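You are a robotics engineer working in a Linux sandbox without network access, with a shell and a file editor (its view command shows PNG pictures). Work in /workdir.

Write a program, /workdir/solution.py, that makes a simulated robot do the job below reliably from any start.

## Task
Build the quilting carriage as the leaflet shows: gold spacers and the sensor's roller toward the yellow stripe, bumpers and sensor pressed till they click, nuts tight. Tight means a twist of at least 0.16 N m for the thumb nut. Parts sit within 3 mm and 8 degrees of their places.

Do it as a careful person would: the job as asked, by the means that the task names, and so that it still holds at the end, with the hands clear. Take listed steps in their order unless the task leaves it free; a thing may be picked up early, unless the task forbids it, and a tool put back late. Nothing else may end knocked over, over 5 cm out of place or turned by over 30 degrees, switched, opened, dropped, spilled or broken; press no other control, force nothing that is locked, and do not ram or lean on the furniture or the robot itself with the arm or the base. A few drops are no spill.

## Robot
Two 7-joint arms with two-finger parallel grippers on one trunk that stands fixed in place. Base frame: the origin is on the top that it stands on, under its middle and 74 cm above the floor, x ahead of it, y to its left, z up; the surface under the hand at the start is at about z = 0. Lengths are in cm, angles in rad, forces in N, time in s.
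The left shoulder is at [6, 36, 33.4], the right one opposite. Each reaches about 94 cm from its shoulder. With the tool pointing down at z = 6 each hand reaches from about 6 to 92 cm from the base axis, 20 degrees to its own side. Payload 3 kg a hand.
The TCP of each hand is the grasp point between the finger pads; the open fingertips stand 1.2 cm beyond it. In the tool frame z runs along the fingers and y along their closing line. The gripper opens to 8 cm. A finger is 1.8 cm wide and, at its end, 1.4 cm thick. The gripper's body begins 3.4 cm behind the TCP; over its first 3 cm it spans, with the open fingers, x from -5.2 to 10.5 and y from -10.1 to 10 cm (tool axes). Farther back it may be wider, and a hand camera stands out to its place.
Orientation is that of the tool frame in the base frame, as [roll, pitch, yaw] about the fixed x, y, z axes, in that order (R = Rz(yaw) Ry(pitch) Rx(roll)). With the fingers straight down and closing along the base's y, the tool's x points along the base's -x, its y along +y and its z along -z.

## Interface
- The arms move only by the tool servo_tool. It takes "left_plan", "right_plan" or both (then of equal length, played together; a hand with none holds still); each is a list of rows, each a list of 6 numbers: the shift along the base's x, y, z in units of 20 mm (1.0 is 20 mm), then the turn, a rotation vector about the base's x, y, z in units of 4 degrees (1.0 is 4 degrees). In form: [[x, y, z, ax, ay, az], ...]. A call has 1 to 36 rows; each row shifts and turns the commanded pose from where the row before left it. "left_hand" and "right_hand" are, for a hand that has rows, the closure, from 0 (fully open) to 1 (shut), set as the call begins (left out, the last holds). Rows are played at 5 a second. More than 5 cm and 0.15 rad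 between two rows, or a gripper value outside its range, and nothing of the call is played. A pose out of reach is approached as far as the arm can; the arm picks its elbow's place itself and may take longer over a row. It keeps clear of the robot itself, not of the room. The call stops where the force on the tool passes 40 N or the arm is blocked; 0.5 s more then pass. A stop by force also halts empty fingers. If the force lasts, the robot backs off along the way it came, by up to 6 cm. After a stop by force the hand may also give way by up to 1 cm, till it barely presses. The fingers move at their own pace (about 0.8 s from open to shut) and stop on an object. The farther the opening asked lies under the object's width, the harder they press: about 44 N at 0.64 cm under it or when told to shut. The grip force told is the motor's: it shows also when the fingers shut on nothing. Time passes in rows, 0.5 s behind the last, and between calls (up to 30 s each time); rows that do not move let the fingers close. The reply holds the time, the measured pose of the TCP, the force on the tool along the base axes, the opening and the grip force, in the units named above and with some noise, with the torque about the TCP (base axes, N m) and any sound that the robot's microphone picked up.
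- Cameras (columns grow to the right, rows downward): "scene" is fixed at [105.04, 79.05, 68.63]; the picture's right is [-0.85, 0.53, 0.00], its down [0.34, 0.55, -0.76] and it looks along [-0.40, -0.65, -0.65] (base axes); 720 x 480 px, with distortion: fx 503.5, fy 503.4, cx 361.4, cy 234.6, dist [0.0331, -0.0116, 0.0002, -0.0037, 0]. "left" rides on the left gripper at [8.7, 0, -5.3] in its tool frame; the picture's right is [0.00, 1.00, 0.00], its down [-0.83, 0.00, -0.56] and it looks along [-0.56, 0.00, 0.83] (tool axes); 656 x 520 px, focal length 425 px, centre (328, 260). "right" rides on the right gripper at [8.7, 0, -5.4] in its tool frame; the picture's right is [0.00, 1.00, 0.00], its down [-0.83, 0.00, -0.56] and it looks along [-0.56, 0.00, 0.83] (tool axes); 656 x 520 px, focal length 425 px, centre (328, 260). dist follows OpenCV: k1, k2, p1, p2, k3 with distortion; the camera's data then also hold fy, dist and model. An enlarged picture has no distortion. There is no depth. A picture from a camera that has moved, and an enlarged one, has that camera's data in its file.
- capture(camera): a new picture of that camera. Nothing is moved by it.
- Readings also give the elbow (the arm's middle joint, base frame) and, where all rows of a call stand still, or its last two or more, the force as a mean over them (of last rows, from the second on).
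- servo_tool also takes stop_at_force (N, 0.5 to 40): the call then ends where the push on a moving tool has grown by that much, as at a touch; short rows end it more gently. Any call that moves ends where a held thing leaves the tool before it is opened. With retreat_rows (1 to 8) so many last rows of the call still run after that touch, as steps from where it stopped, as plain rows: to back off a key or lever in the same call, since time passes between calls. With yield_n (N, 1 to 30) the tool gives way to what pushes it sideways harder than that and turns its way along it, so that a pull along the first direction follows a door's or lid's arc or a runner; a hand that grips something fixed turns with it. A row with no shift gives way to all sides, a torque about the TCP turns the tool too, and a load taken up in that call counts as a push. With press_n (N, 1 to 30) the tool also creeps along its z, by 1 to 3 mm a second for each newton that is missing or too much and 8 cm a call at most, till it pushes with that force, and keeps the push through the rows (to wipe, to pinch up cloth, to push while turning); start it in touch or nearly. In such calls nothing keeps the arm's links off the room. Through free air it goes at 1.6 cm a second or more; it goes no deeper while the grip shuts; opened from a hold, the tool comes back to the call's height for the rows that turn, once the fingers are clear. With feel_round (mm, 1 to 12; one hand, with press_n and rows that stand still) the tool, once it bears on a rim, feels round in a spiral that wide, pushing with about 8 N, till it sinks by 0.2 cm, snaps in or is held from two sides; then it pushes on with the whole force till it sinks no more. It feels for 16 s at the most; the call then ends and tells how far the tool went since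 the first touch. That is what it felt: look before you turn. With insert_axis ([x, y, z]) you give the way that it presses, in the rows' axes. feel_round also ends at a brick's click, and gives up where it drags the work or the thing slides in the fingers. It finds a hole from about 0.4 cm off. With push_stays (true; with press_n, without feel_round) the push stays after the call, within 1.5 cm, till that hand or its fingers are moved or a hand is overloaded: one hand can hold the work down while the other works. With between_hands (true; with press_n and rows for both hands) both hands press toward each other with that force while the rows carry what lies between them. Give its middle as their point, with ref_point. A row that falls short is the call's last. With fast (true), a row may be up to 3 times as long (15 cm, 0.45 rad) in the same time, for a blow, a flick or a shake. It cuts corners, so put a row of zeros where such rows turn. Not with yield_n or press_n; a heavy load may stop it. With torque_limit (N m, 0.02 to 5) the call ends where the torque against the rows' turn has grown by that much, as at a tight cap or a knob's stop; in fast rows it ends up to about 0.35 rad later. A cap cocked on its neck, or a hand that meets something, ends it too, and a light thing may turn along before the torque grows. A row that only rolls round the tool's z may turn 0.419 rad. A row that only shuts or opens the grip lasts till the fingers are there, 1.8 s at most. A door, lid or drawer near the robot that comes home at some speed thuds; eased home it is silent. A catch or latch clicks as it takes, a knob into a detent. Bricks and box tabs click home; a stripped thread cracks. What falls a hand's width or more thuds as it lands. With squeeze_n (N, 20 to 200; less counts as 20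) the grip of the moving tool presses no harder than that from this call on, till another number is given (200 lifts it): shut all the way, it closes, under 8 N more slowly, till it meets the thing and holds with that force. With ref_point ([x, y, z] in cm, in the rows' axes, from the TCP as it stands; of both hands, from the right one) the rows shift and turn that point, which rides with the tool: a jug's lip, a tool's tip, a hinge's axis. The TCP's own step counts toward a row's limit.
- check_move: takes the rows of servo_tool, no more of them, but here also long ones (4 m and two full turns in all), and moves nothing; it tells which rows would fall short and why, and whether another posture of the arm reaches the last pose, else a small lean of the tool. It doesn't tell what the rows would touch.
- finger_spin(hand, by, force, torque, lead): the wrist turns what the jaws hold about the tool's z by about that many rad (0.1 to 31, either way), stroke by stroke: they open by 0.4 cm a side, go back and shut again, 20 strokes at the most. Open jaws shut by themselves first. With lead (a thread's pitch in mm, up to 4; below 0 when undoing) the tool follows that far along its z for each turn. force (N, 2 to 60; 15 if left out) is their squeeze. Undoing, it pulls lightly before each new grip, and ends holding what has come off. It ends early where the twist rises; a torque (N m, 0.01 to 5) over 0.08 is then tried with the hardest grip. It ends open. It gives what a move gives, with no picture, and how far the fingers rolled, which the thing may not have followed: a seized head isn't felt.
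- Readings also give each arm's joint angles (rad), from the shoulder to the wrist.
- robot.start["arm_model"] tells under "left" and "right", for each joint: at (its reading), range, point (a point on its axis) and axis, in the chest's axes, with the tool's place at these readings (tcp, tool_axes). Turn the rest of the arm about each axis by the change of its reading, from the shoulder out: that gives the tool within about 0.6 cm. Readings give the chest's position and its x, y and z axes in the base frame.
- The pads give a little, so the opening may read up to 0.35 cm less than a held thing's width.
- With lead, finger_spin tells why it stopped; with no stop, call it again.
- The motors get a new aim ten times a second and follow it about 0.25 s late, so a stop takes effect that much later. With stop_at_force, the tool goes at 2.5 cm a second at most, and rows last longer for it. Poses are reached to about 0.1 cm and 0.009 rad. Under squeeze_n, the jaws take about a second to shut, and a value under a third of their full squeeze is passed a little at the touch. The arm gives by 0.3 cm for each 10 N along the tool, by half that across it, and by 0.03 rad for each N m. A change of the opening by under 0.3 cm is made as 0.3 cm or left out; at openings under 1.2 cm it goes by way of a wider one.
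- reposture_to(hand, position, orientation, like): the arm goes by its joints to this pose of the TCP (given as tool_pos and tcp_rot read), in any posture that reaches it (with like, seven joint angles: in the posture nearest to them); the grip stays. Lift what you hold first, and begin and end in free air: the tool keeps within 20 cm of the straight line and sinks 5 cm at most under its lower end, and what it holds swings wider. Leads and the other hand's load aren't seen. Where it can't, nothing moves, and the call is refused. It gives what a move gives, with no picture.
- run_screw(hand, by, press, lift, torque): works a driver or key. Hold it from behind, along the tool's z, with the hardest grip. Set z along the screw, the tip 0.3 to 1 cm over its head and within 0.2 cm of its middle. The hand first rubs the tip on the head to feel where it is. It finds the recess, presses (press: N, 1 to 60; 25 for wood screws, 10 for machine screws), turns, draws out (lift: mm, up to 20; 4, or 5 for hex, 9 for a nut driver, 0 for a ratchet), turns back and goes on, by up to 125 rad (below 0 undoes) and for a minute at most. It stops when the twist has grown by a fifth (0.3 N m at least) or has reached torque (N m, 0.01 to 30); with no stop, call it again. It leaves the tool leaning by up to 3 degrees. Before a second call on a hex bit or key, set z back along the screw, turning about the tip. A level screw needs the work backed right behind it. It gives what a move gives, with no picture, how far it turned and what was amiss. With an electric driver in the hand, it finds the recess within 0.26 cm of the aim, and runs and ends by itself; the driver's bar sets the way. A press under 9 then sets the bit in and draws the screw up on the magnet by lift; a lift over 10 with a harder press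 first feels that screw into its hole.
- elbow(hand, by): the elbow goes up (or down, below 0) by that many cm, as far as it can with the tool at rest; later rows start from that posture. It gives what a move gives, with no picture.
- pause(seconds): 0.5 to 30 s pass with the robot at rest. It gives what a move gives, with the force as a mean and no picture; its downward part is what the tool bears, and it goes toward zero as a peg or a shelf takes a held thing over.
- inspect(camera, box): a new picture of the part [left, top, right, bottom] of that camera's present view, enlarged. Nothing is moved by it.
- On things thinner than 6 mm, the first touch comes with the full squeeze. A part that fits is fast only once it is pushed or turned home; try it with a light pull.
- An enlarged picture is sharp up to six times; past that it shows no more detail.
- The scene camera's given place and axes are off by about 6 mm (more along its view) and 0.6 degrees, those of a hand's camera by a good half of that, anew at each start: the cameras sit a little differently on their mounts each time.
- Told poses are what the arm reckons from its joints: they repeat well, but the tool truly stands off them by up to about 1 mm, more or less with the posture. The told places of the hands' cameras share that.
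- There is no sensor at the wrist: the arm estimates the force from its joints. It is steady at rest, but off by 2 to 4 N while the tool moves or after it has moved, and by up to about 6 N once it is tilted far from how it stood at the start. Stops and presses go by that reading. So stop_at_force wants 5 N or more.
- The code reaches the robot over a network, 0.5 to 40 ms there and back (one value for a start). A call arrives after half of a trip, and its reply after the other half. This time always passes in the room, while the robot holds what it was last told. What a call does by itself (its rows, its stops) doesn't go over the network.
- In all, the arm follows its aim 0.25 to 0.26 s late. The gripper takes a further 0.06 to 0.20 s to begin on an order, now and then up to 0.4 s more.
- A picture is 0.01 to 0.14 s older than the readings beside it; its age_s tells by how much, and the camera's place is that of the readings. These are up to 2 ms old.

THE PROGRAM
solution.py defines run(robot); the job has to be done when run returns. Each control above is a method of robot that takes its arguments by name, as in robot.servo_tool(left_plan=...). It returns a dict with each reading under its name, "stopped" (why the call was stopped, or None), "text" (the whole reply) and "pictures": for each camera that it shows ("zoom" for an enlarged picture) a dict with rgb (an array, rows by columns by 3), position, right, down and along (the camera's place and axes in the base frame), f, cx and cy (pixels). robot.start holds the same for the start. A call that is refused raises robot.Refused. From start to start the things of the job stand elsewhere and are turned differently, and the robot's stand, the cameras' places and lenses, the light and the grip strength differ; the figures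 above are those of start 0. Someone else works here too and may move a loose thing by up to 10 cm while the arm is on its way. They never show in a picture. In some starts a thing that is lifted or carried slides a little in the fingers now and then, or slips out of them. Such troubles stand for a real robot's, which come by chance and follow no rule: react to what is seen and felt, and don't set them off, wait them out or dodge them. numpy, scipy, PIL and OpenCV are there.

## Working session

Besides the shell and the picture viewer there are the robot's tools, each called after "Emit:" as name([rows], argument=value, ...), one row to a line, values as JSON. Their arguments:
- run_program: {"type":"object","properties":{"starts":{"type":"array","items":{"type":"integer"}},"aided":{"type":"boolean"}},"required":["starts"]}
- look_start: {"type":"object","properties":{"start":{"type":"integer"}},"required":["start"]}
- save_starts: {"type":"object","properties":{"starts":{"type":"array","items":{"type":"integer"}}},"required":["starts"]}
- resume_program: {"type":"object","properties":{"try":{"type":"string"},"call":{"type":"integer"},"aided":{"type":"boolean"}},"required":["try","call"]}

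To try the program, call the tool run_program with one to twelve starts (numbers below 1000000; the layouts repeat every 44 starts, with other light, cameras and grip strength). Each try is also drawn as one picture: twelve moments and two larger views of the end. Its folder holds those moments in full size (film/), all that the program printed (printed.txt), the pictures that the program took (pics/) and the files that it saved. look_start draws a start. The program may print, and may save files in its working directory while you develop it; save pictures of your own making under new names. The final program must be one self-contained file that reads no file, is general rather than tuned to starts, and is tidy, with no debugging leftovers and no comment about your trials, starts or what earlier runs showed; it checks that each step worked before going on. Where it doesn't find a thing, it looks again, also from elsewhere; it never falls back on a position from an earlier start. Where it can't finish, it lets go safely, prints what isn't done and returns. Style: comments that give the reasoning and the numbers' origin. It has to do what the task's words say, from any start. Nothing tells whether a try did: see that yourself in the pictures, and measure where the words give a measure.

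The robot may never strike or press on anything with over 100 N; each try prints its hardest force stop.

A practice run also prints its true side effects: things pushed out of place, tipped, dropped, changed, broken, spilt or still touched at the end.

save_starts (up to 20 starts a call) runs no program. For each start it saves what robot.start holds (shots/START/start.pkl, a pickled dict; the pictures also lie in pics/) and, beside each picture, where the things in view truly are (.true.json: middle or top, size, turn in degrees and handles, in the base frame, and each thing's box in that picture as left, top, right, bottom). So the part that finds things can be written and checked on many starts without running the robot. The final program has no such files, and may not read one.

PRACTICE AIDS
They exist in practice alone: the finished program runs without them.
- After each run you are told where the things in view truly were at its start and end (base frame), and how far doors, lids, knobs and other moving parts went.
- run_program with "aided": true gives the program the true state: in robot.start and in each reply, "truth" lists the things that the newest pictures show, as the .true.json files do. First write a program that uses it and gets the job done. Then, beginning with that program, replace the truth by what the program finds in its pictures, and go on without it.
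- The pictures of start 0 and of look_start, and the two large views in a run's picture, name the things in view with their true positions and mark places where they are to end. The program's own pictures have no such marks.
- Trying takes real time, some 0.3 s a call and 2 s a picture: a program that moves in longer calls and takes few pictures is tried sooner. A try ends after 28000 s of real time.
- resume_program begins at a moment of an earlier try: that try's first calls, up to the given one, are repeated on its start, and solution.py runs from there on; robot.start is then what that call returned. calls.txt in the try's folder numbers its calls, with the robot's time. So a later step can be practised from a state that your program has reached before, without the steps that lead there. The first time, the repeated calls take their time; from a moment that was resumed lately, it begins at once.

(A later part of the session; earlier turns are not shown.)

View /workdir/runs/034_start266/film.png

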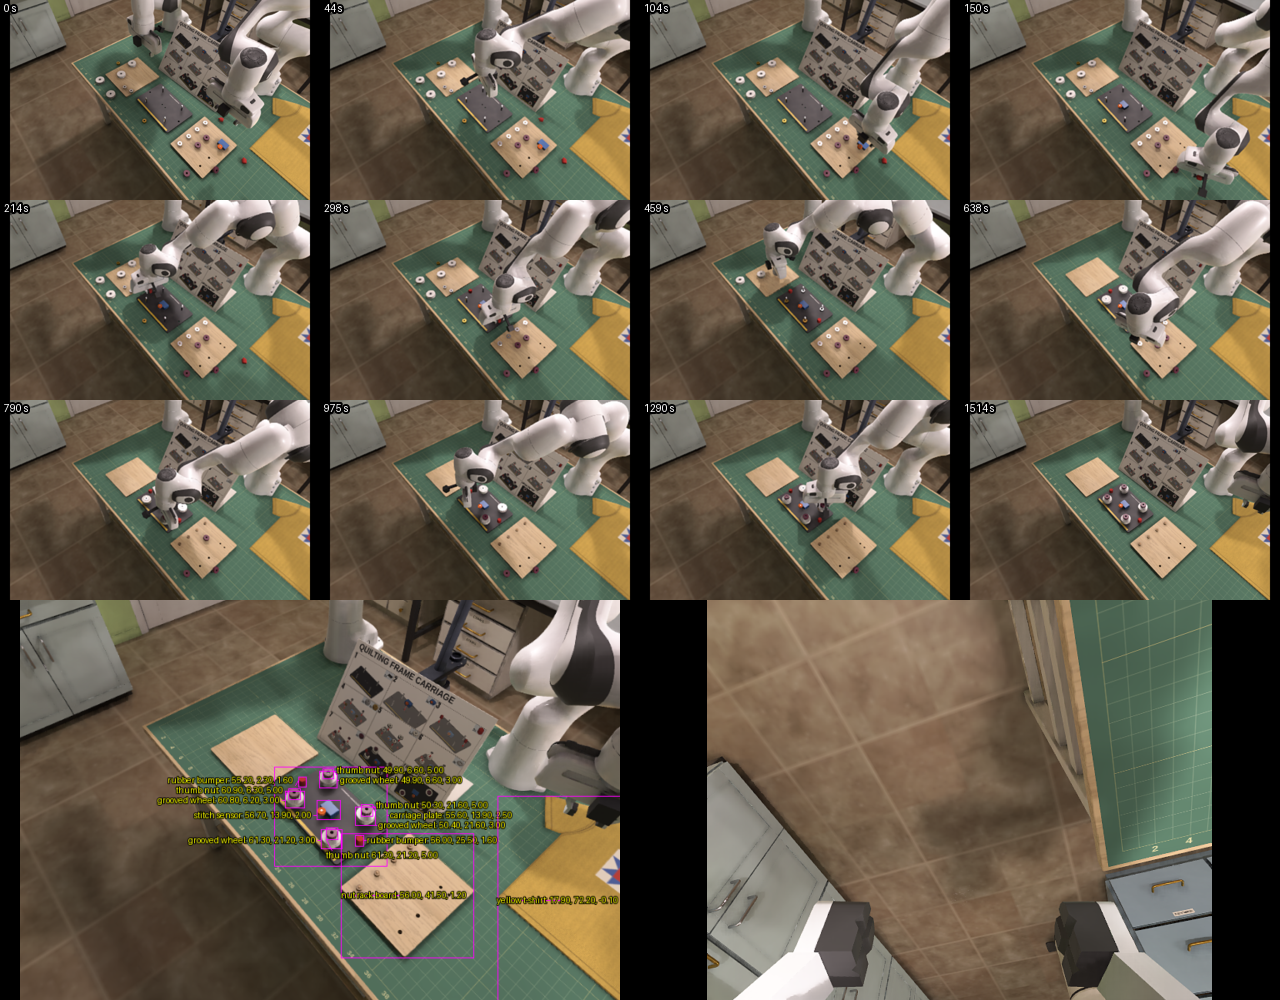

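```bash
cd /workdir && sed -n 1560,1960p solution.py
```

```text
def free_spots(world, part, arm, lean):
    """Flat, bare places on the mat or the tray within an arm's reach: the roomiest and handiest first, 5 cm apart."""
    points = world.chart.points(0)[::4, ::4].reshape(-1, 3)
    on_tray = -world.boards[1].outside(points)
    on_mat = np.minimum.reduce([world.bare[::4, ::4].ravel() - 2] + [slab.outside(points) for slab in world.slabs])
    points[on_tray > 0, 2] = TRAY_TOP
    posts = world.posts(ignore=[part])
    others = (np.hypot(points[:, None, 0] - posts[:, 0], points[:, None, 1] - posts[:, 1]) - posts[:, 2]).min(1)
    radius = np.minimum.reduce([np.maximum(on_tray, on_mat), others, world.leaflet_room(points) - 4])
    way = 0.05 * flat_distance(points.T, world.plate.pose.p) + 0.02 * flat_distance(points.T, part.pose.p)
    spots = []
    for k in np.argsort(way - np.minimum(radius, 6.5)):
        point = points[k]
        if radius[k] < part.kind.radius + 2 or any(flat_distance(point, other) <= 5 for other in spots + [part.pose.p]):
            continue
        yaws = arm.middle_yaw(point) + np.array([-135, -45, 45, 135])
        if any(arm.slack(Stance(point + 5 * UP, yaw, lean)) > 2 for yaw in yaws):
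            spots.append(point)
        if len(spots) == 14:
            break
    return spots


def flat_landings(world, grip, lean):
    """Ways to lay a held part in a free place with the hand at a lean."""
    kind, arm = grip.part.kind, grip.arm
    R = Stance(UP, 0, lean).R
    height = max(kind.shape.lowest(R @ grip.held.R) + 0.05, tip_drop(lean) + OVER_FLOOR + (R @ grip.held.p)[2])
    for point in free_spots(world, grip.part, arm, lean):
        options = stances_over(world, grip, point + height * UP, (lean,), range(0, 360, 30))
        options.sort(key=lambda option: abs(option[0].yaw - grip.stance.yaw) / 400 - 3 * min(option[1], 0.3))
        # Once a round part lies level its yaw is of no account.
        for stance, _ in options[:1 if grip.tilt(lean) < SETTLES and not kind.period else None]:
            rest = stance.R @ grip.held.R
            if grip.tilt(lean) < SETTLES:
                rest = turn_z(Pose(R=rest).yaw) @ spin([0, np.radians(SENSOR_RESTS if kind is SENSOR else 0), 0])
            if arm.slack(stance.shifted(5 * UP)) > 0.5:
                yield Landing(stance, Pose(point + kind.shape.lowest(rest) * UP, rest))


def relaying_plans(world, part, arms, suits, rough=False):
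    """Ways to lay a part in a free place, turned toward level as far as two leans of the hand allow."""
    options = []
    for grip in grips(world, part, arms, (-25, 0, 20, 40) if rough else LEANS, rough):
        cost = grip_cost(world, grip)
        for lean in [grip.stance.lean] + ([] if rough else list(range(-34, 52, 5))):
            left = grip.tilt(lean)
            if part.kind is BUMPER:    # it does not stand without a hole, so it is laid on its side
                unrest = abs(left - 90) / 15
            else:
                unrest = left / 15 + 5 * (left > SETTLES) + 5 * (left > TOPPLES)
            options.append((cost + lean_cost(lean) + unrest, len(options), grip, lean))
    tried = set()
    for _, _, grip, lean in sorted(options):
        # Finding landings takes time, so only the best of each family of like options is worked out.
        way = (grip.arm.side, round(lean / 15), round(grip.stance.yaw / 90 if part.level else grip.pitch(lean) / 30))
        if way not in tried and len(tried) < 12:
            tried.add(way)
            for landing in itertools.islice(flat_landings(world, grip, lean), 60):
                if rough or suits(landing.rest):
                    yield grip, landing
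                    break


def plans(world, part, slot, arms):
    """(grip, landing) pairs that bring a part nearer to its slot, the best first. No slot: just out of the way."""
    def next_plans():
        if part.mountable:
            return mounting_plans(world, part, slot, arms)
        return standing_plans(world, part, arms if part.kind is BUMPER else [])

    def suits(rest):
        """Whether the next step could be made from there, with room to spare."""
        actual, part.pose = part.pose, rest
        try:
            last_stop = part.mountable or part.kind is BUMPER
            return not last_stop or any(grip.room > 0.15 for grip, _ in itertools.islice(next_plans(), 3))
        finally:
            part.pose = actual

    if slot is not None:
        yield from next_plans()
        yield from relaying_plans(world, part, arms, suits)
    yield from relaying_plans(world, part, arms, lambda rest: True)
    yield from relaying_plans(world, part, arms, None, rough=True)


# ---------------------------------------------------------------- getting about and looking round

def fit_plate(view, shape, guess, loosely=False):
    """The plate's pose from one wide picture, or None; `loosely` while the camera's own pose is in doubt."""
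    play = (1, 1, 0.6, 1, 1, 2) if loosely else (1, 1, 0.05, 0.05, 0.05, 2)
    edges = EdgeSearch(view, guess.p, 2.0)
    guesses = [pose for pose in (guess, spot_plate([view])) if pose is not None]
    starts = [edges.slide(shape, rough @ Pose(z * UP, turn_z(turn))) for rough in guesses
              for z in ((-0.6, 0, 0.6) if loosely else (0,)) for turn in (-3, -1.5, 0, 1.5, 3)]
    starts = [pose for _, pose in sorted(starts, key=lambda item: -item[0])[:5]]
    support, pose = best_fit(view, shape, starts, play, reaches=(0.4, 0.4, 0.3, 0.3, 0.2, 0.15, 0.1, 0.08))
    return pose if support > (0.65 if loosely else 0.5) else None


def solve_mount(sightings):
    """The camera's correction and the plate's pose that make (told camera, plate, doubt) sightings agree."""
    def plate(x):
        return Pose(x[6:9], spin([x[10], x[11], 0]) @ turn_z(x[9]))

    def misses(x):
        out = [x[:3] / 0.35, x[3:6] / 0.006, x[8:9] / 0.1, x[10:] / 0.003]    # the stated play of mounts and arms
        for told, seen, doubt in sightings:
            miss = plate(x).inverse() @ told @ Pose(x[:3], spin(x[3:6])) @ told.inverse() @ seen
            out += [miss.p / doubt, Rotation.from_matrix(miss.R).as_rotvec() / 0.002]
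        return np.concatenate(out)

    x = least_squares(misses, np.r_[np.zeros(6), sightings[0][1].p, sightings[0][1].yaw, 0, 0], x_scale="jac").x
    x = least_squares(misses, x, x_scale="jac", loss="soft_l1").x
    if np.abs(misses(x)[9:]).max() > 10:
        raise Trouble("the plate did not stay put while a camera was calibrated")
    return Pose(x[:3], spin(x[3:6])), Pose(x[6:9], turn_z(x[9]))


class Rig:
    """The two arms at the table. One works at a time while the other waits at its side."""

    def __init__(self, robot):
        self.robot = robot
        self.arms = [Arm(robot, "left"), Arm(robot, "right")]
        self.world = None
        self.grip = None    # on what is being carried
        self.plate_moved = False
        self.tours = 0
        self.failures = []    # the places where fetching a part went wrong
        self.searched = None  # the kind for which the plate has been searched since the last survey

    def park(self, arm):
        """Takes a hand aside and unwinds its arm. With no straight way there, it rises and goes by its joints."""
        if not arm.parked:
            aside = Stance(arm.shoulder * [1, 1, 0] + [33, 22 * arm.sign, 34], 20 * arm.sign)
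            path = self.world.route(arm, aside)
            rises = ([arm.stance.at_height(z)] for z in (36, 30, 24))
            arm.move(path or next(filter(arm.can_follow, rises), [arm.stance]))
            if (not path or abs(arm.joints[2]) > 0.4) and not arm.reposture(aside) and not path:
                raise Trouble(f"the {arm.side} hand cannot be taken aside")
            arm.parked = True

    def go(self, arm, goal, opening=None):
        """Takes a hand to a stance, if there is a way there."""
        for other in self.arms:
            if other is not arm:
                self.park(other)
        path = self.world.route(arm, goal, [self.grip.part] if self.grip else [])
        if path is not None:
            arm.move(path, opening)
            if arm.sag > 4:
                arm.lift_elbow()
        return path is not None

    def face(self, point, distance, leans=(10, 25, -10, 45, -25), unlike=()):
        """Aims a hand camera at a point, with the least moving and from another side than the views `unlike`."""
        for arm in self.arms:
            # Long travel winds up the third joint, and that swings the elbow down toward the leaflet.
            if abs(arm.joints[2]) > 1.0:
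                self.park(arm)
        options, posts = [], self.world.posts()
        for arm, yaw, (rank, lean) in itertools.product(self.arms, range(0, 360, 20), enumerate(leans)):
            # The fingers hide the picture's foot, so the point is put a little above its middle.
            stance = Stance.placing(CAMERA_AT + distance * (CAMERA_LOOKS + [0.1, 0, 0.07]), point, yaw, lean)
            stance.yaw = arm.unwound(stance.p, yaw)
            eye = stance.pose(CAMERA_AT)
            new_side = all(angle_between(eye - point, view.camera.p - point) > 18 for view in unlike)
            if new_side and arm.slack(stance) > 0.5 and self.world.hand_room(arm, stance, posts) > 1.5:
                cost = abs(stance.yaw - arm.stance.yaw) / 6 + flat_distance(stance.p, arm.stance.p) / 3 + 20 * rank
                cost += 12 * arm.parked + 4 * max(0, 4 - arm.slack(stance)) + 120 * self.world.screened(point, eye)
                options.append((cost, len(options), arm, stance))
        refusals = dict.fromkeys(self.arms, 0)
        for _, _, arm, stance in sorted(options):
            if refusals[arm] < 4 and self.go(arm, stance):
                return arm
            refusals[arm] += 1
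        raise Trouble("no hand camera gets a view of the place")

    def find_plate(self):
        """Finds the plate in the start's pictures, else in new ones from higher up."""
        plate = spot_plate([View(picture) for picture in self.robot.start["pictures"].values()])
        for out in (0, 10, -8):
            if plate is not None:
                break
            views = [View(self.robot.capture(camera="scene")["pictures"]["scene"])]
            for arm in self.arms:
                arm.move([arm.stance.at_height(38), Stance([42 + out, 8 + 24 * arm.sign, 42], -20 * arm.sign, 10)])
                views.append(arm.look())
            plate = spot_plate(views)
        if plate is None:
            raise Trouble("the carriage plate is not to be seen")
        self.world = World(plate)

    def check_plate(self):
        """Measures the plate anew, for it is not fixed."""
        world, views = self.world, []
        shape = plate_shape([(*world.plate.pose.local([x, y, 0])[:2], r, top) for x, y, r, top in world.fitted_posts()])
        for distance in (28, 28, 38):
            views.append(self.face(world.on_plate((0, 0), 2), distance, unlike=views).look())
            pose = fit_plate(views[-1], shape, world.plate.pose)
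            if pose is not None:
                self.plate_moved = False
                return world.move_plate(Pose(pose.p * [1, 1, 0], turn_z(pose.yaw)))
        raise Trouble("the carriage plate is not to be seen")

    def calibrate(self, arm):
        """Finds how the camera truly sits on the hand.

        The hand turns over the plate about its own axis. That moves the last joint alone, so the
        arm's errors stay the same; two leaning views, in which they do not, tell the camera's height.
        """
        over, views, sightings = self.world.on_plate((0, 0), 17), [], []
        for turn, lean in ((-130, 0), (-45, 0), (45, 0), (130, 0), (130, 22), (130, -18)):
            stance = Stance(over, arm.middle_yaw(over) - turn * arm.sign, lean)
            if self.go(arm, stance.shifted(0.3 * lean * heading(stance.yaw))):
                views.append(arm.look())
                guess = sightings[-1][1] if sightings else self.world.plate.pose
                pose = fit_plate(views[-1], plate_shape(), guess, loosely=True)
                if pose is not None:
                    sightings.append((views[-1].told, pose, 0.06 if lean else 0.015))
                    self.world.plate.pose = Pose(pose.p * [1, 1, 0], turn_z(pose.yaw))
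        if len(sightings) < 4:
            raise Trouble(f"too few views of the plate to calibrate the {arm.side} camera")
        arm.correction, plate = solve_mount(sightings)
        arm.mat = np.median([view.mat for view in views], 0)
        # The plate lies on z = 0, so the height found for it is the arm's own error.
        arm.bias = arm.bias - plate.p[2] * UP
        arm.read(arm.reply)
        arm.take_stock()
        self.world.plate.pose = Pose(plate.p * [1, 1, 0], plate.R)

    def view_of(self, point):
        """A wide picture round a point, about 13 px to the cm, in a list; empty if no camera gets there."""
        try:
            return [self.face(point, 33, leans=(22, 8, -10, 40, -25)).look()]
        except Trouble as trouble:
            print(f"one place was left out of the tour: {trouble}")
            return []

    def tour(self):
        """Eight pictures spread over the working area; each tour looks from other places."""
        offset = ((0, 0), (3, 8), (-4, -7))[self.tours % 3]
        self.tours += 1
        stops = [(x, y) for k, y in enumerate((42, 15, -12, -39)) for x in ((-11, 10) if k % 2 else (10, -11))]
        return [view for stop in stops for view in self.view_of(self.world.on_plate(np.add(stop, offset), 0))]

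    def fill_gaps(self, views):
        """Adds pictures of the largest patches of the working area that the views show badly or not at all."""
        world = self.world
        points = world.plate.pose([[x, y, 1] for x in range(-28, 25, 2) for y in range(-54, 53, 2)])
        points, known = points[(world.leaflet_room(points) > 1) & (points[:, 0] > 0)], 0
        for _ in range(6):
            for view in views[known:]:
                hidden = view.sample(view.silhouette(world.leaflet_sheet()), view.project(points)[None])[0] > 0
                far = np.linalg.norm(points - view.camera.p, axis=1) > 55    # under 8 px to the cm
                points = points[~view.shows(points, border=25) | hidden | far]
                if len(points) < 6:
                    return
            near, known = np.linalg.norm(points[:, None] - points, axis=2) < 10, len(views)
            patch = near[near.sum(1).argmax()]
            if patch.sum() < 6:
                return
            views += self.view_of(points[patch].mean(0))
            if patch.all():
                return
            points = points[~patch]

    def survey(self):
        """Looks over the table and lists what is on it."""
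        world, views = self.world, self.tour()
        world.leaflet = find_leaflet(views, world)
        self.fill_gaps(views)
        world.boards = [find_board(views, world, HOLDER, HOLDER_HALF, HOLDER_TOP, 1),
                        find_board(views, world, TRAY, TRAY_HALF, TRAY_TOP, -1)]
        world.chart = table_chart(world, 2)
        world.bare, world.cloth = bare_mat(views, world.chart), cloth_map(views, world.chart)
        world.parts, world.bumps, self.searched = find_parts(views, world), [], None


# ---------------------------------------------------------------- handling the parts

CLEAR_SIGN = 0.5    # in the survey most parts score 0.6 and more, lettering and glints up to 0.45


class Blocked(Trouble):
    """There is no room for the fingers."""


class Handler(Rig):
    """Measures loose parts, picks them up and lays them down."""

    def close_look(self, arm, part, views, reach):
        """Adds a close picture of a part to `views` and locates the part in them: (score, pose)."""
        near = part.pose.p
        views.append(arm.look(near, part.kind.radius + reach + 0.5))
        score, pose = locate(views, part.kind, near, self.world, reach, part.pose if part.located else None)
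        return score, pose

    def examine(self, part):
        """Measures a part, and its close neighbours, since the fingers must pass between them. Tells if it is there."""
        views = []
        # A clear sighting scores 1.1 to 1.5 and bare ground under 0.6. Steel on its rim needs a second side.
        for needed in (1.05, 0.8, 0.75):
            arm = self.face(part.pose.p, 19, unlike=views)
            score, pose = self.close_look(arm, part, views, 1.6)
            if score > needed or (score < 0.45 and len(views) > 1):
                break
        if score <= needed:
            self.world.parts.remove(part)
            return False
        part.pose, part.located, part.doubtful, part.score = pose, True, False, score
        self.world.add(part)
        for other in self.neighbours(part):
            if not other.located:
                score, found = self.close_look(arm, other, [], 1.6)
                if score > 1.0:
                    other.pose, other.located = found, True
        return True

    def neighbours(self, part):
        """The loose parts that leave less than a finger's thickness and its play beside a part, the nearest first."""
        gaps = {other: flat_distance(other.pose.p, part.pose.p) - other.kind.radius - part.kind.radius
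                for other in self.world.parts if other is not part and not other.doubtful}
        return sorted((other for other in gaps if gaps[other] < 2.6), key=gaps.get)

    def get_over(self, part, slot):
        """Brings an open hand over a part by the best plan that the arm can follow. Gives that plan."""
        refused = []
        for grip, landing in plans(self.world, part, slot, self.arms):
            sort = (grip.arm, landing is None, grip.rough)
            if refused.count(sort) < 3:
                if self.go(grip.arm, grip.stance.shifted(5 * UP), grip.opening) and grip.arm.can_follow([grip.stance]):
                    return grip, landing
                refused.append(sort)
        raise Blocked(f"the fingers cannot get at a {part.kind.name}")

    def take(self, part, slot):
        """Picks a part up, with a last look from just above it. Gives the landing planned for it, if any."""
        views = []
        for _ in range(4):
            grip, landing = self.get_over(part, slot)
            arm, before = grip.arm, part.pose
            score, pose = self.close_look(arm, part, views, 0.6)
            # Steel on its rim mirrors the ground, and a stack may block the view; then the first measure stands.
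            if score > 0.9:
                part.pose = pose
            elif score < 0.6 and self.world.screened(before.p, views[-1].camera.p) < 0.2 \
                    and best_fit(views[-1], part.kind.shape, [before], (0.1, 0.1, 0.1, 3, 3, 3))[0] < 0.6:
                self.world.parts.remove(part)
                raise Missing(f"a {part.kind.name} has been moved")
            turned = min(angle_between(part.pose.axis, sign * before.axis) for sign in (1, -1))
            if np.linalg.norm(part.pose.p - before.p) < 0.3 and turned < 7:
                break
        else:
            raise Trouble(f"a {part.kind.name} does not lie still")
        goal = grip.stance.shifted(part.pose.p - before.p)
        arm.approach(goal, (2.6, 1.9))
        if arm.feel(goal) and arm.pose.p[2] > goal.p[2] + 0.25:
            raise Missing(f"the fingers met something on the way down to a {part.kind.name}")
        if grip.held.p[2] > DEEPEST + 0.1 and part.kind is WASHER:
            arm.feel(goal.shifted(-0.8 * UP), step=0.1)
        self.close_on(grip)
        return landing

    def close_on(self, grip):
        arm, part = grip.arm, grip.part
        planned = grip.held.p[1]
        grip.held = arm.pose.inverse() @ part.pose
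        grip.held.p[1] = planned    # the fingers centre it between them
        arm.set_fingers(0)
        # The pads give by up to 0.35 cm; a hexagon may turn from its corners onto its flats.
        least = 1.0 if grip.rough else min(grip.width, part.kind.width) - 0.4
        if not least < arm.gap < grip.width + 0.2:
            raise Missing(f"the fingers did not close on a {part.kind.name}")
        self.grip, arm.holding = grip, True
        way_out = self.world.way_out(part)
        if way_out.any():
            arm.feel(arm.stance.shifted(way_out + 0.1 * UP), step=0.25)
        arm.move([arm.stance.shifted(1.2 * UP)], shift=0.4)
        arm.move([arm.stance.shifted(2.5 * UP)], shift=1.2)

    def check_grip(self, view):
        """Measures how the part sits in the fingers: as it was taken, sunk by its weight, or slid any way."""
        grip, shape, tool = self.grip, self.grip.part.kind.shape, view.tool
        taken = tool @ grip.held
        sunk = [taken.shifted(-by * UP) for by in (-0.2, 0.15, 0.3, 0.45, 0.6, 0.8)]
        slid = [tool @ Pose(grip.held.p + (x, 0, z), spin([0, np.radians(pitch), 0]) @ grip.held.R)
                for x in (-0.3, 0, 0.3) for z in (-0.25, 0, 0.25, 0.5) for pitch in (-15, 0, 15)]
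        support, pose = 0.0, taken
        for starts, play in (([taken], (0.06, 0.06, 0.06, 1, 3, 3)), (sunk, (0.03, 0.06, 0.15, 1, 3, 3)),
                             (slid, (0.2, 0.06, 0.2, 2, 8, 3))):
            fit = best_fit(view, shape, starts, play, frame=tool.R)
            # One picture tells little about the distance, so a freer fit is believed only if it is clearly better.
            if fit[0] > support + 0.13:
                support, pose = fit
        if support < 0.45:
            raise Trouble(f"a {grip.part.kind.name} cannot be made out in the fingers")
        grip.held = tool.inverse() @ pose
```

```bash
cd /workdir && sed -n 1960,2300p solution.py
```

```text
    def sight(self, mark, pose):
        """One picture of the held part and of a stud's tip or a hole under it. Gives where that is."""
        arm = self.grip.arm
        view = arm.look((arm.pose(self.grip.held.p) + pose.p) / 2, 3.8)
        self.check_grip(view)
        starts = [pose.shifted([x, y, 0]) for x, y in itertools.product((0, -0.25, 0.25, -0.5, 0.5), repeat=2)]
        support, found = best_fit(view, mark, starts, (0.3, 0.3, 0.01, 0.01, 0.01, 0.01))
        if support < 0.4:
            raise Missing("a stud or hole is not where it was")
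        return found.p

    def let_go(self, rest):
        """Opens the fingers just clear of the part and lifts them off."""
        grip, self.grip = self.grip, None
        grip.part.pose = rest
        grip.arm.lift_off(grip.width + 0.9)

    def stand_in_hole(self, landing):
        """Feels a bumper's stem into a hole of the holder board."""
        grip, arm = self.grip, self.grip.arm
        seen = self.sight(holes_shape(0.475), Pose(landing.hole))
        if grip.tilt(landing.stance.lean) > 25:
            raise Trouble("a bumper has turned in the fingers")
        # The camera looks almost level here and cannot tell the range. So the board's known place
        # gives the first guess along the line of sight, and the stem tries nearer and farther.
        ray = unit(seen - arm.pose(CAMERA_AT))
        hole = seen + ray * ((landing.hole - seen) @ ray)
        for farther in (0, 0.25, -0.25, 0.5, -0.5):
            point = hole + farther * unit(ray * [1, 1, 0])
            goal = Stance.placing(grip.held(STEM_TIP), point, landing.stance.yaw, landing.stance.lean)
            arm.approach(goal, (1.0, 0.55, 0.25))
            if not arm.feel(goal.shifted(-0.5 * UP), step=0.15) or arm.pose.p[2] < goal.p[2] - 0.25:
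                return
            arm.move([arm.stance.shifted(0.6 * UP)])
        raise Trouble("a bumper's stem missed the holder's hole")

    def set_down(self, landing, surely_free=False):
        arm, goal = self.grip.arm, landing.stance
        if not self.go(arm, goal.shifted(3 * UP)):
            self.world.bumps.append([*landing.rest.p[:2], 2.0, 0.0])
            raise Trouble("there is no way to the place for setting a part down")
        if landing.hole is not None:
            self.stand_in_hole(landing)
        # A part that has slid in the fingers mostly touches under 0.5 cm early; more may be something in the way.
        elif arm.feel(goal, step=0.25) and arm.pose.p[2] > goal.p[2] + 0.8 and not surely_free:
            self.world.bumps.append([*landing.rest.p[:2], 4.0, 3.0])
            raise Missing("the place for setting a part down is taken")
        self.let_go(landing.rest)

    def put_away(self):
        """Lays down what is held, as level as the hand can: in a free place, or else where it came from."""
        grip = self.grip
        lean = 0 if grip.part.kind is BUMPER or grip.rough else min(range(-30, 41, 10), key=grip.tilt)
        for landing in itertools.islice(flat_landings(self.world, grip, lean), 1):
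            try:
                return self.set_down(landing)
            except Trouble:
                if not grip.arm.holding:
                    raise
                grip.arm.move([grip.arm.stance.shifted(3 * UP)])
        self.set_down(Landing(grip.stance, grip.origin), surely_free=True)

    def make_room(self, part):
        """Takes a neighbour out of the way of a part that the fingers cannot get at."""
        for other in self.neighbours(part):
            if not self.examine(other):
                return
            try:
                return self.set_down(self.take(other, None))
            except Blocked:
                continue
        raise Blocked(f"the fingers cannot get at a {part.kind.name}")

    def search_plate(self, kind):
        """Looks closely on and round the fitted wheels and the sensor, where the survey may miss a fallen part."""
        world, found = self.world, []
        for base in [part for part in world.fitted if part.kind in (SENSOR, WHEEL)]:
            top = base.pose.p + (base.kind.above + 0.5) * UP
            view = self.face(top, 20).look(top, 5.5)
            strays = find_strays(view, kind, world)
            found += strays
        for part in sorted(found, key=lambda part: part.score):    # the clearest sighting of a part stands
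            world.add(part)
        for part in found:
            if part in world.parts:
                self.examine(part)
        self.searched = kind

    def choose(self, slot):
        """Finds and measures the handiest part for a slot, after looking for any that may have fallen in the way."""
        world, kind = self.world, slot.kind

        def cost(part):
            return self.failures_near(part) + 1.5 * part.doubtful + 2 * max(0, 0.6 - part.score) \
                - 0.5 * part.located + flat_distance(part.pose.p, slot.pose(world).p) / 60

        def candidates():
            return [part for part in world.parts if part.kind is kind]

        if all(part.doubtful for part in candidates()):
            self.survey()
        if sum(part.score > CLEAR_SIGN for part in candidates()) < world.loose(kind) and self.searched is not kind:
            self.search_plate(kind)
        for part in sorted(candidates(), key=cost):
            if self.examine(part):
                return part
            self.failures.append(part.pose.p)
            if part.score > CLEAR_SIGN and not part.doubtful and world.plate.outside(part.pose.p) > 0:
                raise Missing(f"a {kind.name} has been moved")
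        raise Missing(f"no {kind.name} is to be seen")

    def failures_near(self, part):
        return sum(flat_distance(point, part.pose.p) < 2 for point in self.failures)

    def fetch(self, slot):
        """Gets a part into the fingers, level and ready for its slot; it is laid down anew as often as that takes."""
        part = self.choose(slot)
        try:
            for _ in range(7):
                try:
                    landing = self.take(part, slot)
                except Blocked:
                    self.make_room(part)
                else:
                    if landing is None:
                        return
                    self.set_down(landing)
                if not self.examine(part):
                    raise Missing(f"a {slot.kind.name} is not where it was left")
            raise Trouble(f"a {slot.kind.name} would not lie level")
        except Trouble:
            self.failures.append(part.pose.p)
            raise


# ---------------------------------------------------------------- building

THREAD = 37.0    # rad from where a nut takes to where it seats: 0.73 cm
TORQUE = 0.28    # N m: the task's 0.16 and the 0.1 that the wrist's reading may be off; the fingers slip from 0.3


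class Job(Handler):
    def __init__(self, robot):
        super().__init__(robot)
        self.todo = leaflet_order()
        self.placed = None    # the grip by which a part was brought to the slot in work, till it has been checked there

    def mount(self, slot):
        """Fits the held part and lets go of it."""
        grip, arm, kind, world = self.grip, self.grip.arm, slot.kind, self.world
        stance, low = mounting_stance(world, grip, slot), np.array([0, 0, -kind.below])
        mark = world.plate.pose @ Pose([*slot.at, slot.entry])
        # The camera looks under the part at about 45 degrees, so that hovers a good radius over the mark.
        hover = 2.5 if kind is SENSOR else max(2.0, kind.radius + 0.8)
        try:
            if stance is None or not self.go(arm, Stance.placing(grip.held(low), mark.p + hover * UP, stance.yaw)):
                raise Trouble(f"there is no way to the place of the {slot}")
        finally:    # a part that slips out over its stud may fall onto it
            self.placed = grip if slot.on_stud and flat_distance(arm.pose.p, mark.p) < 2 else None
        point = self.sight(slot.mark, mark)
        if grip.tilt() > (4 if kind is NUT else 12):
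            raise Trouble(f"a {kind.name} has turned in the fingers")
        lean = -grip.pitch() if grip.tilt() > 3 and kind is not NUT else 0
        yaw = stance.yaw + (wrap(mark.yaw - (arm.pose @ grip.held).yaw) if kind is SENSOR else 0)
        entry = Stance.placing(grip.held(low), point, yaw, lean)
        seated = entry.shifted((slot.seat - slot.entry + kind.shoulder - kind.below) * UP)
        arm.sounds = ""
        arm.approach(entry, (1.0, 0.55, 0.25))
        if kind is NUT:
            self.start_nut(entry)
            return self.screw_down(arm, np.r_[point[:2], seated.p[2]], THREAD)
        # Chamfers pull the part in from 1.5 mm off, which takes about 10 N against the arm's give.
        arm.feel(entry.shifted(-min(0.9, entry.p[2] - seated.p[2] - 0.25) * UP), 12, step=0.15)
        entered = self.feel_round(entry.p[2] - 0.3)
        if not slot.on_stud:    # its catch may be what holds it up; the click will tell
            self.press_home(seated)
        elif entered:
            arm.feel(arm.stance.at_height(release_height(grip, slot)))
        else:
            raise Trouble(f"a {kind.name} did not go onto its stud")
        self.placed = grip
        self.let_go(slot.pose(world))

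    def feel_round(self, height):
        """Feels round with a part that stands on a rim and so keeps the hand over `height`. Tells if it went in."""
        arm = self.grip.arm
        if arm.pose.p[2] > height:
            arm.play([arm.aim] * 3, press_n=8, feel_round=4)
            arm.take_stock()
        return arm.pose.p[2] <= height

    def start_nut(self, entry):
        """Sets the held nut on its stud's chamfer, where it stays by itself."""
        arm = self.grip.arm
        if not arm.feel(entry.shifted(-0.8 * UP), step=0.15) or arm.pose.p[2] > entry.p[2] + 0.3:
            raise Missing("a thumb nut did not come to rest on its stud")
        if not self.feel_round(entry.p[2] - NUT_START / 3):
            raise Trouble("a thumb nut did not go onto its stud")
        self.grip, arm.holding = None, False
        arm.move([arm.stance.at_height(arm.pose.p[2] - 0.06)])    # 2 N of the arm's give, for the thread to take

    def press_home(self, seated):
        """Presses till the catch snaps. The arm gives 0.3 cm for each 10 N, so the aim lies under the seat."""
        arm = self.grip.arm
        for force in (30, 38):
            arm.feel(arm.stance.at_height(seated.p[2] - 1.9), force, step=0.15)
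            if "snap" in arm.sounds or "click" in arm.sounds:
                break
        else:
            raise Trouble(f"the {self.grip.part.kind.name} did not click")
        if not arm.reply["stopped"]:
            arm.move([arm.stance.at_height(arm.pose.p[2] + 0.1)])

    def screw_down(self, arm, seat, way):
        """Runs the held nut down about `way` rad, till the TCP is at `seat`, then tightens it and lifts off."""
        turned = 0.0
        while turned < THREAD + 35:
            # Weak fingers slip on the ribs at about TORQUE. Once they have had a good try at that, less will do.
            rolled, tight = arm.spin(10.0, TORQUE if turned < way + 10 else 0.8 * TORQUE)
            turned += max(rolled, 2.0)
            if arm.gap < NUT.width - 0.4:
                raise Missing("the fingers lost a thumb nut")
            if tight and turned > way - 4:    # any earlier, it has only caught on something
                return arm.lift_off(NUT.width + 0.9)
            # The hand wanders by up to 1 mm a stroke; it would drag the loose plate along or climb off the nut.
            height = max(0, way - turned) * PITCH / (2 * np.pi)
            arm.move([Stance(seat + height * UP, arm.stance.yaw)], NUT.width + 0.9)
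        raise Trouble("a thumb nut does not get tight")

    def come_back(self, slot):
        """Returns to a part that was left on its stud when something went wrong, to bring it down from there."""
        self.check_plate()
        arm, seat = self.placed.arm, slot.pose(self.world).p + DEPTHS[slot.kind] * UP
        stance = Stance(seat + 0.4 * UP, arm.middle_yaw(seat) + 45 * arm.sign)
        if not self.go(arm, stance.shifted(5 * UP), slot.kind.width + 1.4):
            raise Trouble(f"there is no way to the place of the {slot}")
        if slot.kind is NUT:
            if not arm.feel(stance):
                arm.set_fingers(NUT.width - 0.8)
            if abs(arm.gap - NUT.width) > 0.4:
                self.placed = None
                raise Missing("a thumb nut has come off its stud")
            self.screw_down(arm, seat, 0)
        elif slot.kind is WASHER:    # it may hang askew on the thread; fingers astride the stud tap it down
            arm.set_fingers(1.4)
            arm.feel(stance.at_height(slot.seat + TIP), 10, step=0.25)
            arm.move([stance.shifted(5 * UP)])
            arm.set_fingers(slot.kind.width + 1.4)

    def check_seat(self, slot):
        """Looks whether the part just let go sits in its place, and whether the plate has moved."""
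        world, kind, seated = self.world, slot.kind, slot.pose(self.world)
        arm, part = self.placed.arm, self.placed.part
        view = arm.look(seated.p, 3.4)
        edges, flat = EdgeSearch(view, seated.p, 1.2), (0.3, 0.3, 0.01, 1, 1, 10)
        turns = (0, 15, 30, 45) if kind is GOLD else (0,)
        starts = [edges.slide(kind.shape, seated @ Pose(R=turn_z(turn)))[1] for turn in turns]
        support, pose = best_fit(view, kind.shape, starts + [seated], flat)
        if slot.on_stud:    # what has clicked sits
            # Seen aslant, a part that hangs too high seems to lie beside the stud's tip, or a nut beside its wheel.
            shape, z = (WHEEL.shape, 3.0) if kind is NUT else (slot.mark, STUD_TOP)
            starts = [Pose([at[0] + x, at[1] + y, z])
                      for at in (pose.p, seated.p) for x, y in itertools.product((0, -0.3, 0.3), repeat=2)]
            axis = best_fit(view, shape, starts, flat)[1]
            if support < (0.58 if kind is WASHER else 0.5) or flat_distance(axis.p, pose.p) > 0.25:
                # A nut may be on its thread, so it must not be pulled. Anything else counts as loose again.
                self.placed = self.placed if kind is NUT else None
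                raise Missing(f"the {slot} does not sit right")
        part.pose, self.placed = seated, None
        world.parts = [other for other in world.parts if other is not part]
        world.fitted.append(part)
        self.plate_moved = kind is NUT or flat_distance(pose.p, seated.p) > 0.35

    def recover(self, trouble):
        """Gets the hands empty and clear after a step went wrong, and looks round again if things have moved."""
        if self.grip is not None and not self.grip.arm.holding:
            self.grip = None
        for arm in self.arms:
            if arm.pose.p[2] < 8.5:
                if not arm.holding:
                    arm.set_fingers(max(arm.opening, min(arm.gap + 1, FULL_GAP)))
                arm.move([arm.stance.at_height(9)], shift=1)
        if self.grip is not None:
            self.placed = None
            self.put_away()
        if isinstance(trouble, Missing) and self.placed is None:
            self.check_plate()
            self.survey()

    def insist(self, step, tries):
        """Does a step, recovering from what goes wrong in it or in the recovery itself. Tells whether it was done."""
        trouble = None
        for _ in range(tries):
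            try:
                if trouble is not None:
                    self.recover(trouble)
                step()
                return True
            except (Trouble, self.robot.Refused, ValueError, cv2.error) as new:    # the last two: a fit has run wild
                print(f"trouble: {new}")
                trouble = new
        return False

    def fit(self, slot):
        if self.placed is None:
            if self.plate_moved:
                self.check_plate()
            self.fetch(slot)
            self.mount(slot)
        else:
            self.come_back(slot)
        self.check_seat(slot)

    def withdraw(self):
        """Leaves the hands empty and clear of the work."""
        self.recover(None)
        for arm in self.arms if self.world else ():
            self.park(arm)

    def build(self):
        """Works through the leaflet as far as it gets; each step needs the one before it."""
        left, right = self.arms
        preparations = (self.find_plate, lambda: self.calibrate(right), lambda: self.calibrate(left), self.survey)
        if all(self.insist(step, 3) for step in preparations):
            while self.todo and self.insist(lambda: self.fit(self.todo[0]), 10):
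                print(f"fitted: {self.todo.pop(0)}")


def run(robot):
    job = Job(robot)
    try:
        job.build()
    finally:
        if not job.insist(job.withdraw, 3):
            print("the hands could not be taken clear")
        print("not done: " + "; ".join(map(str, job.todo)) if job.todo else "the carriage is built")
```

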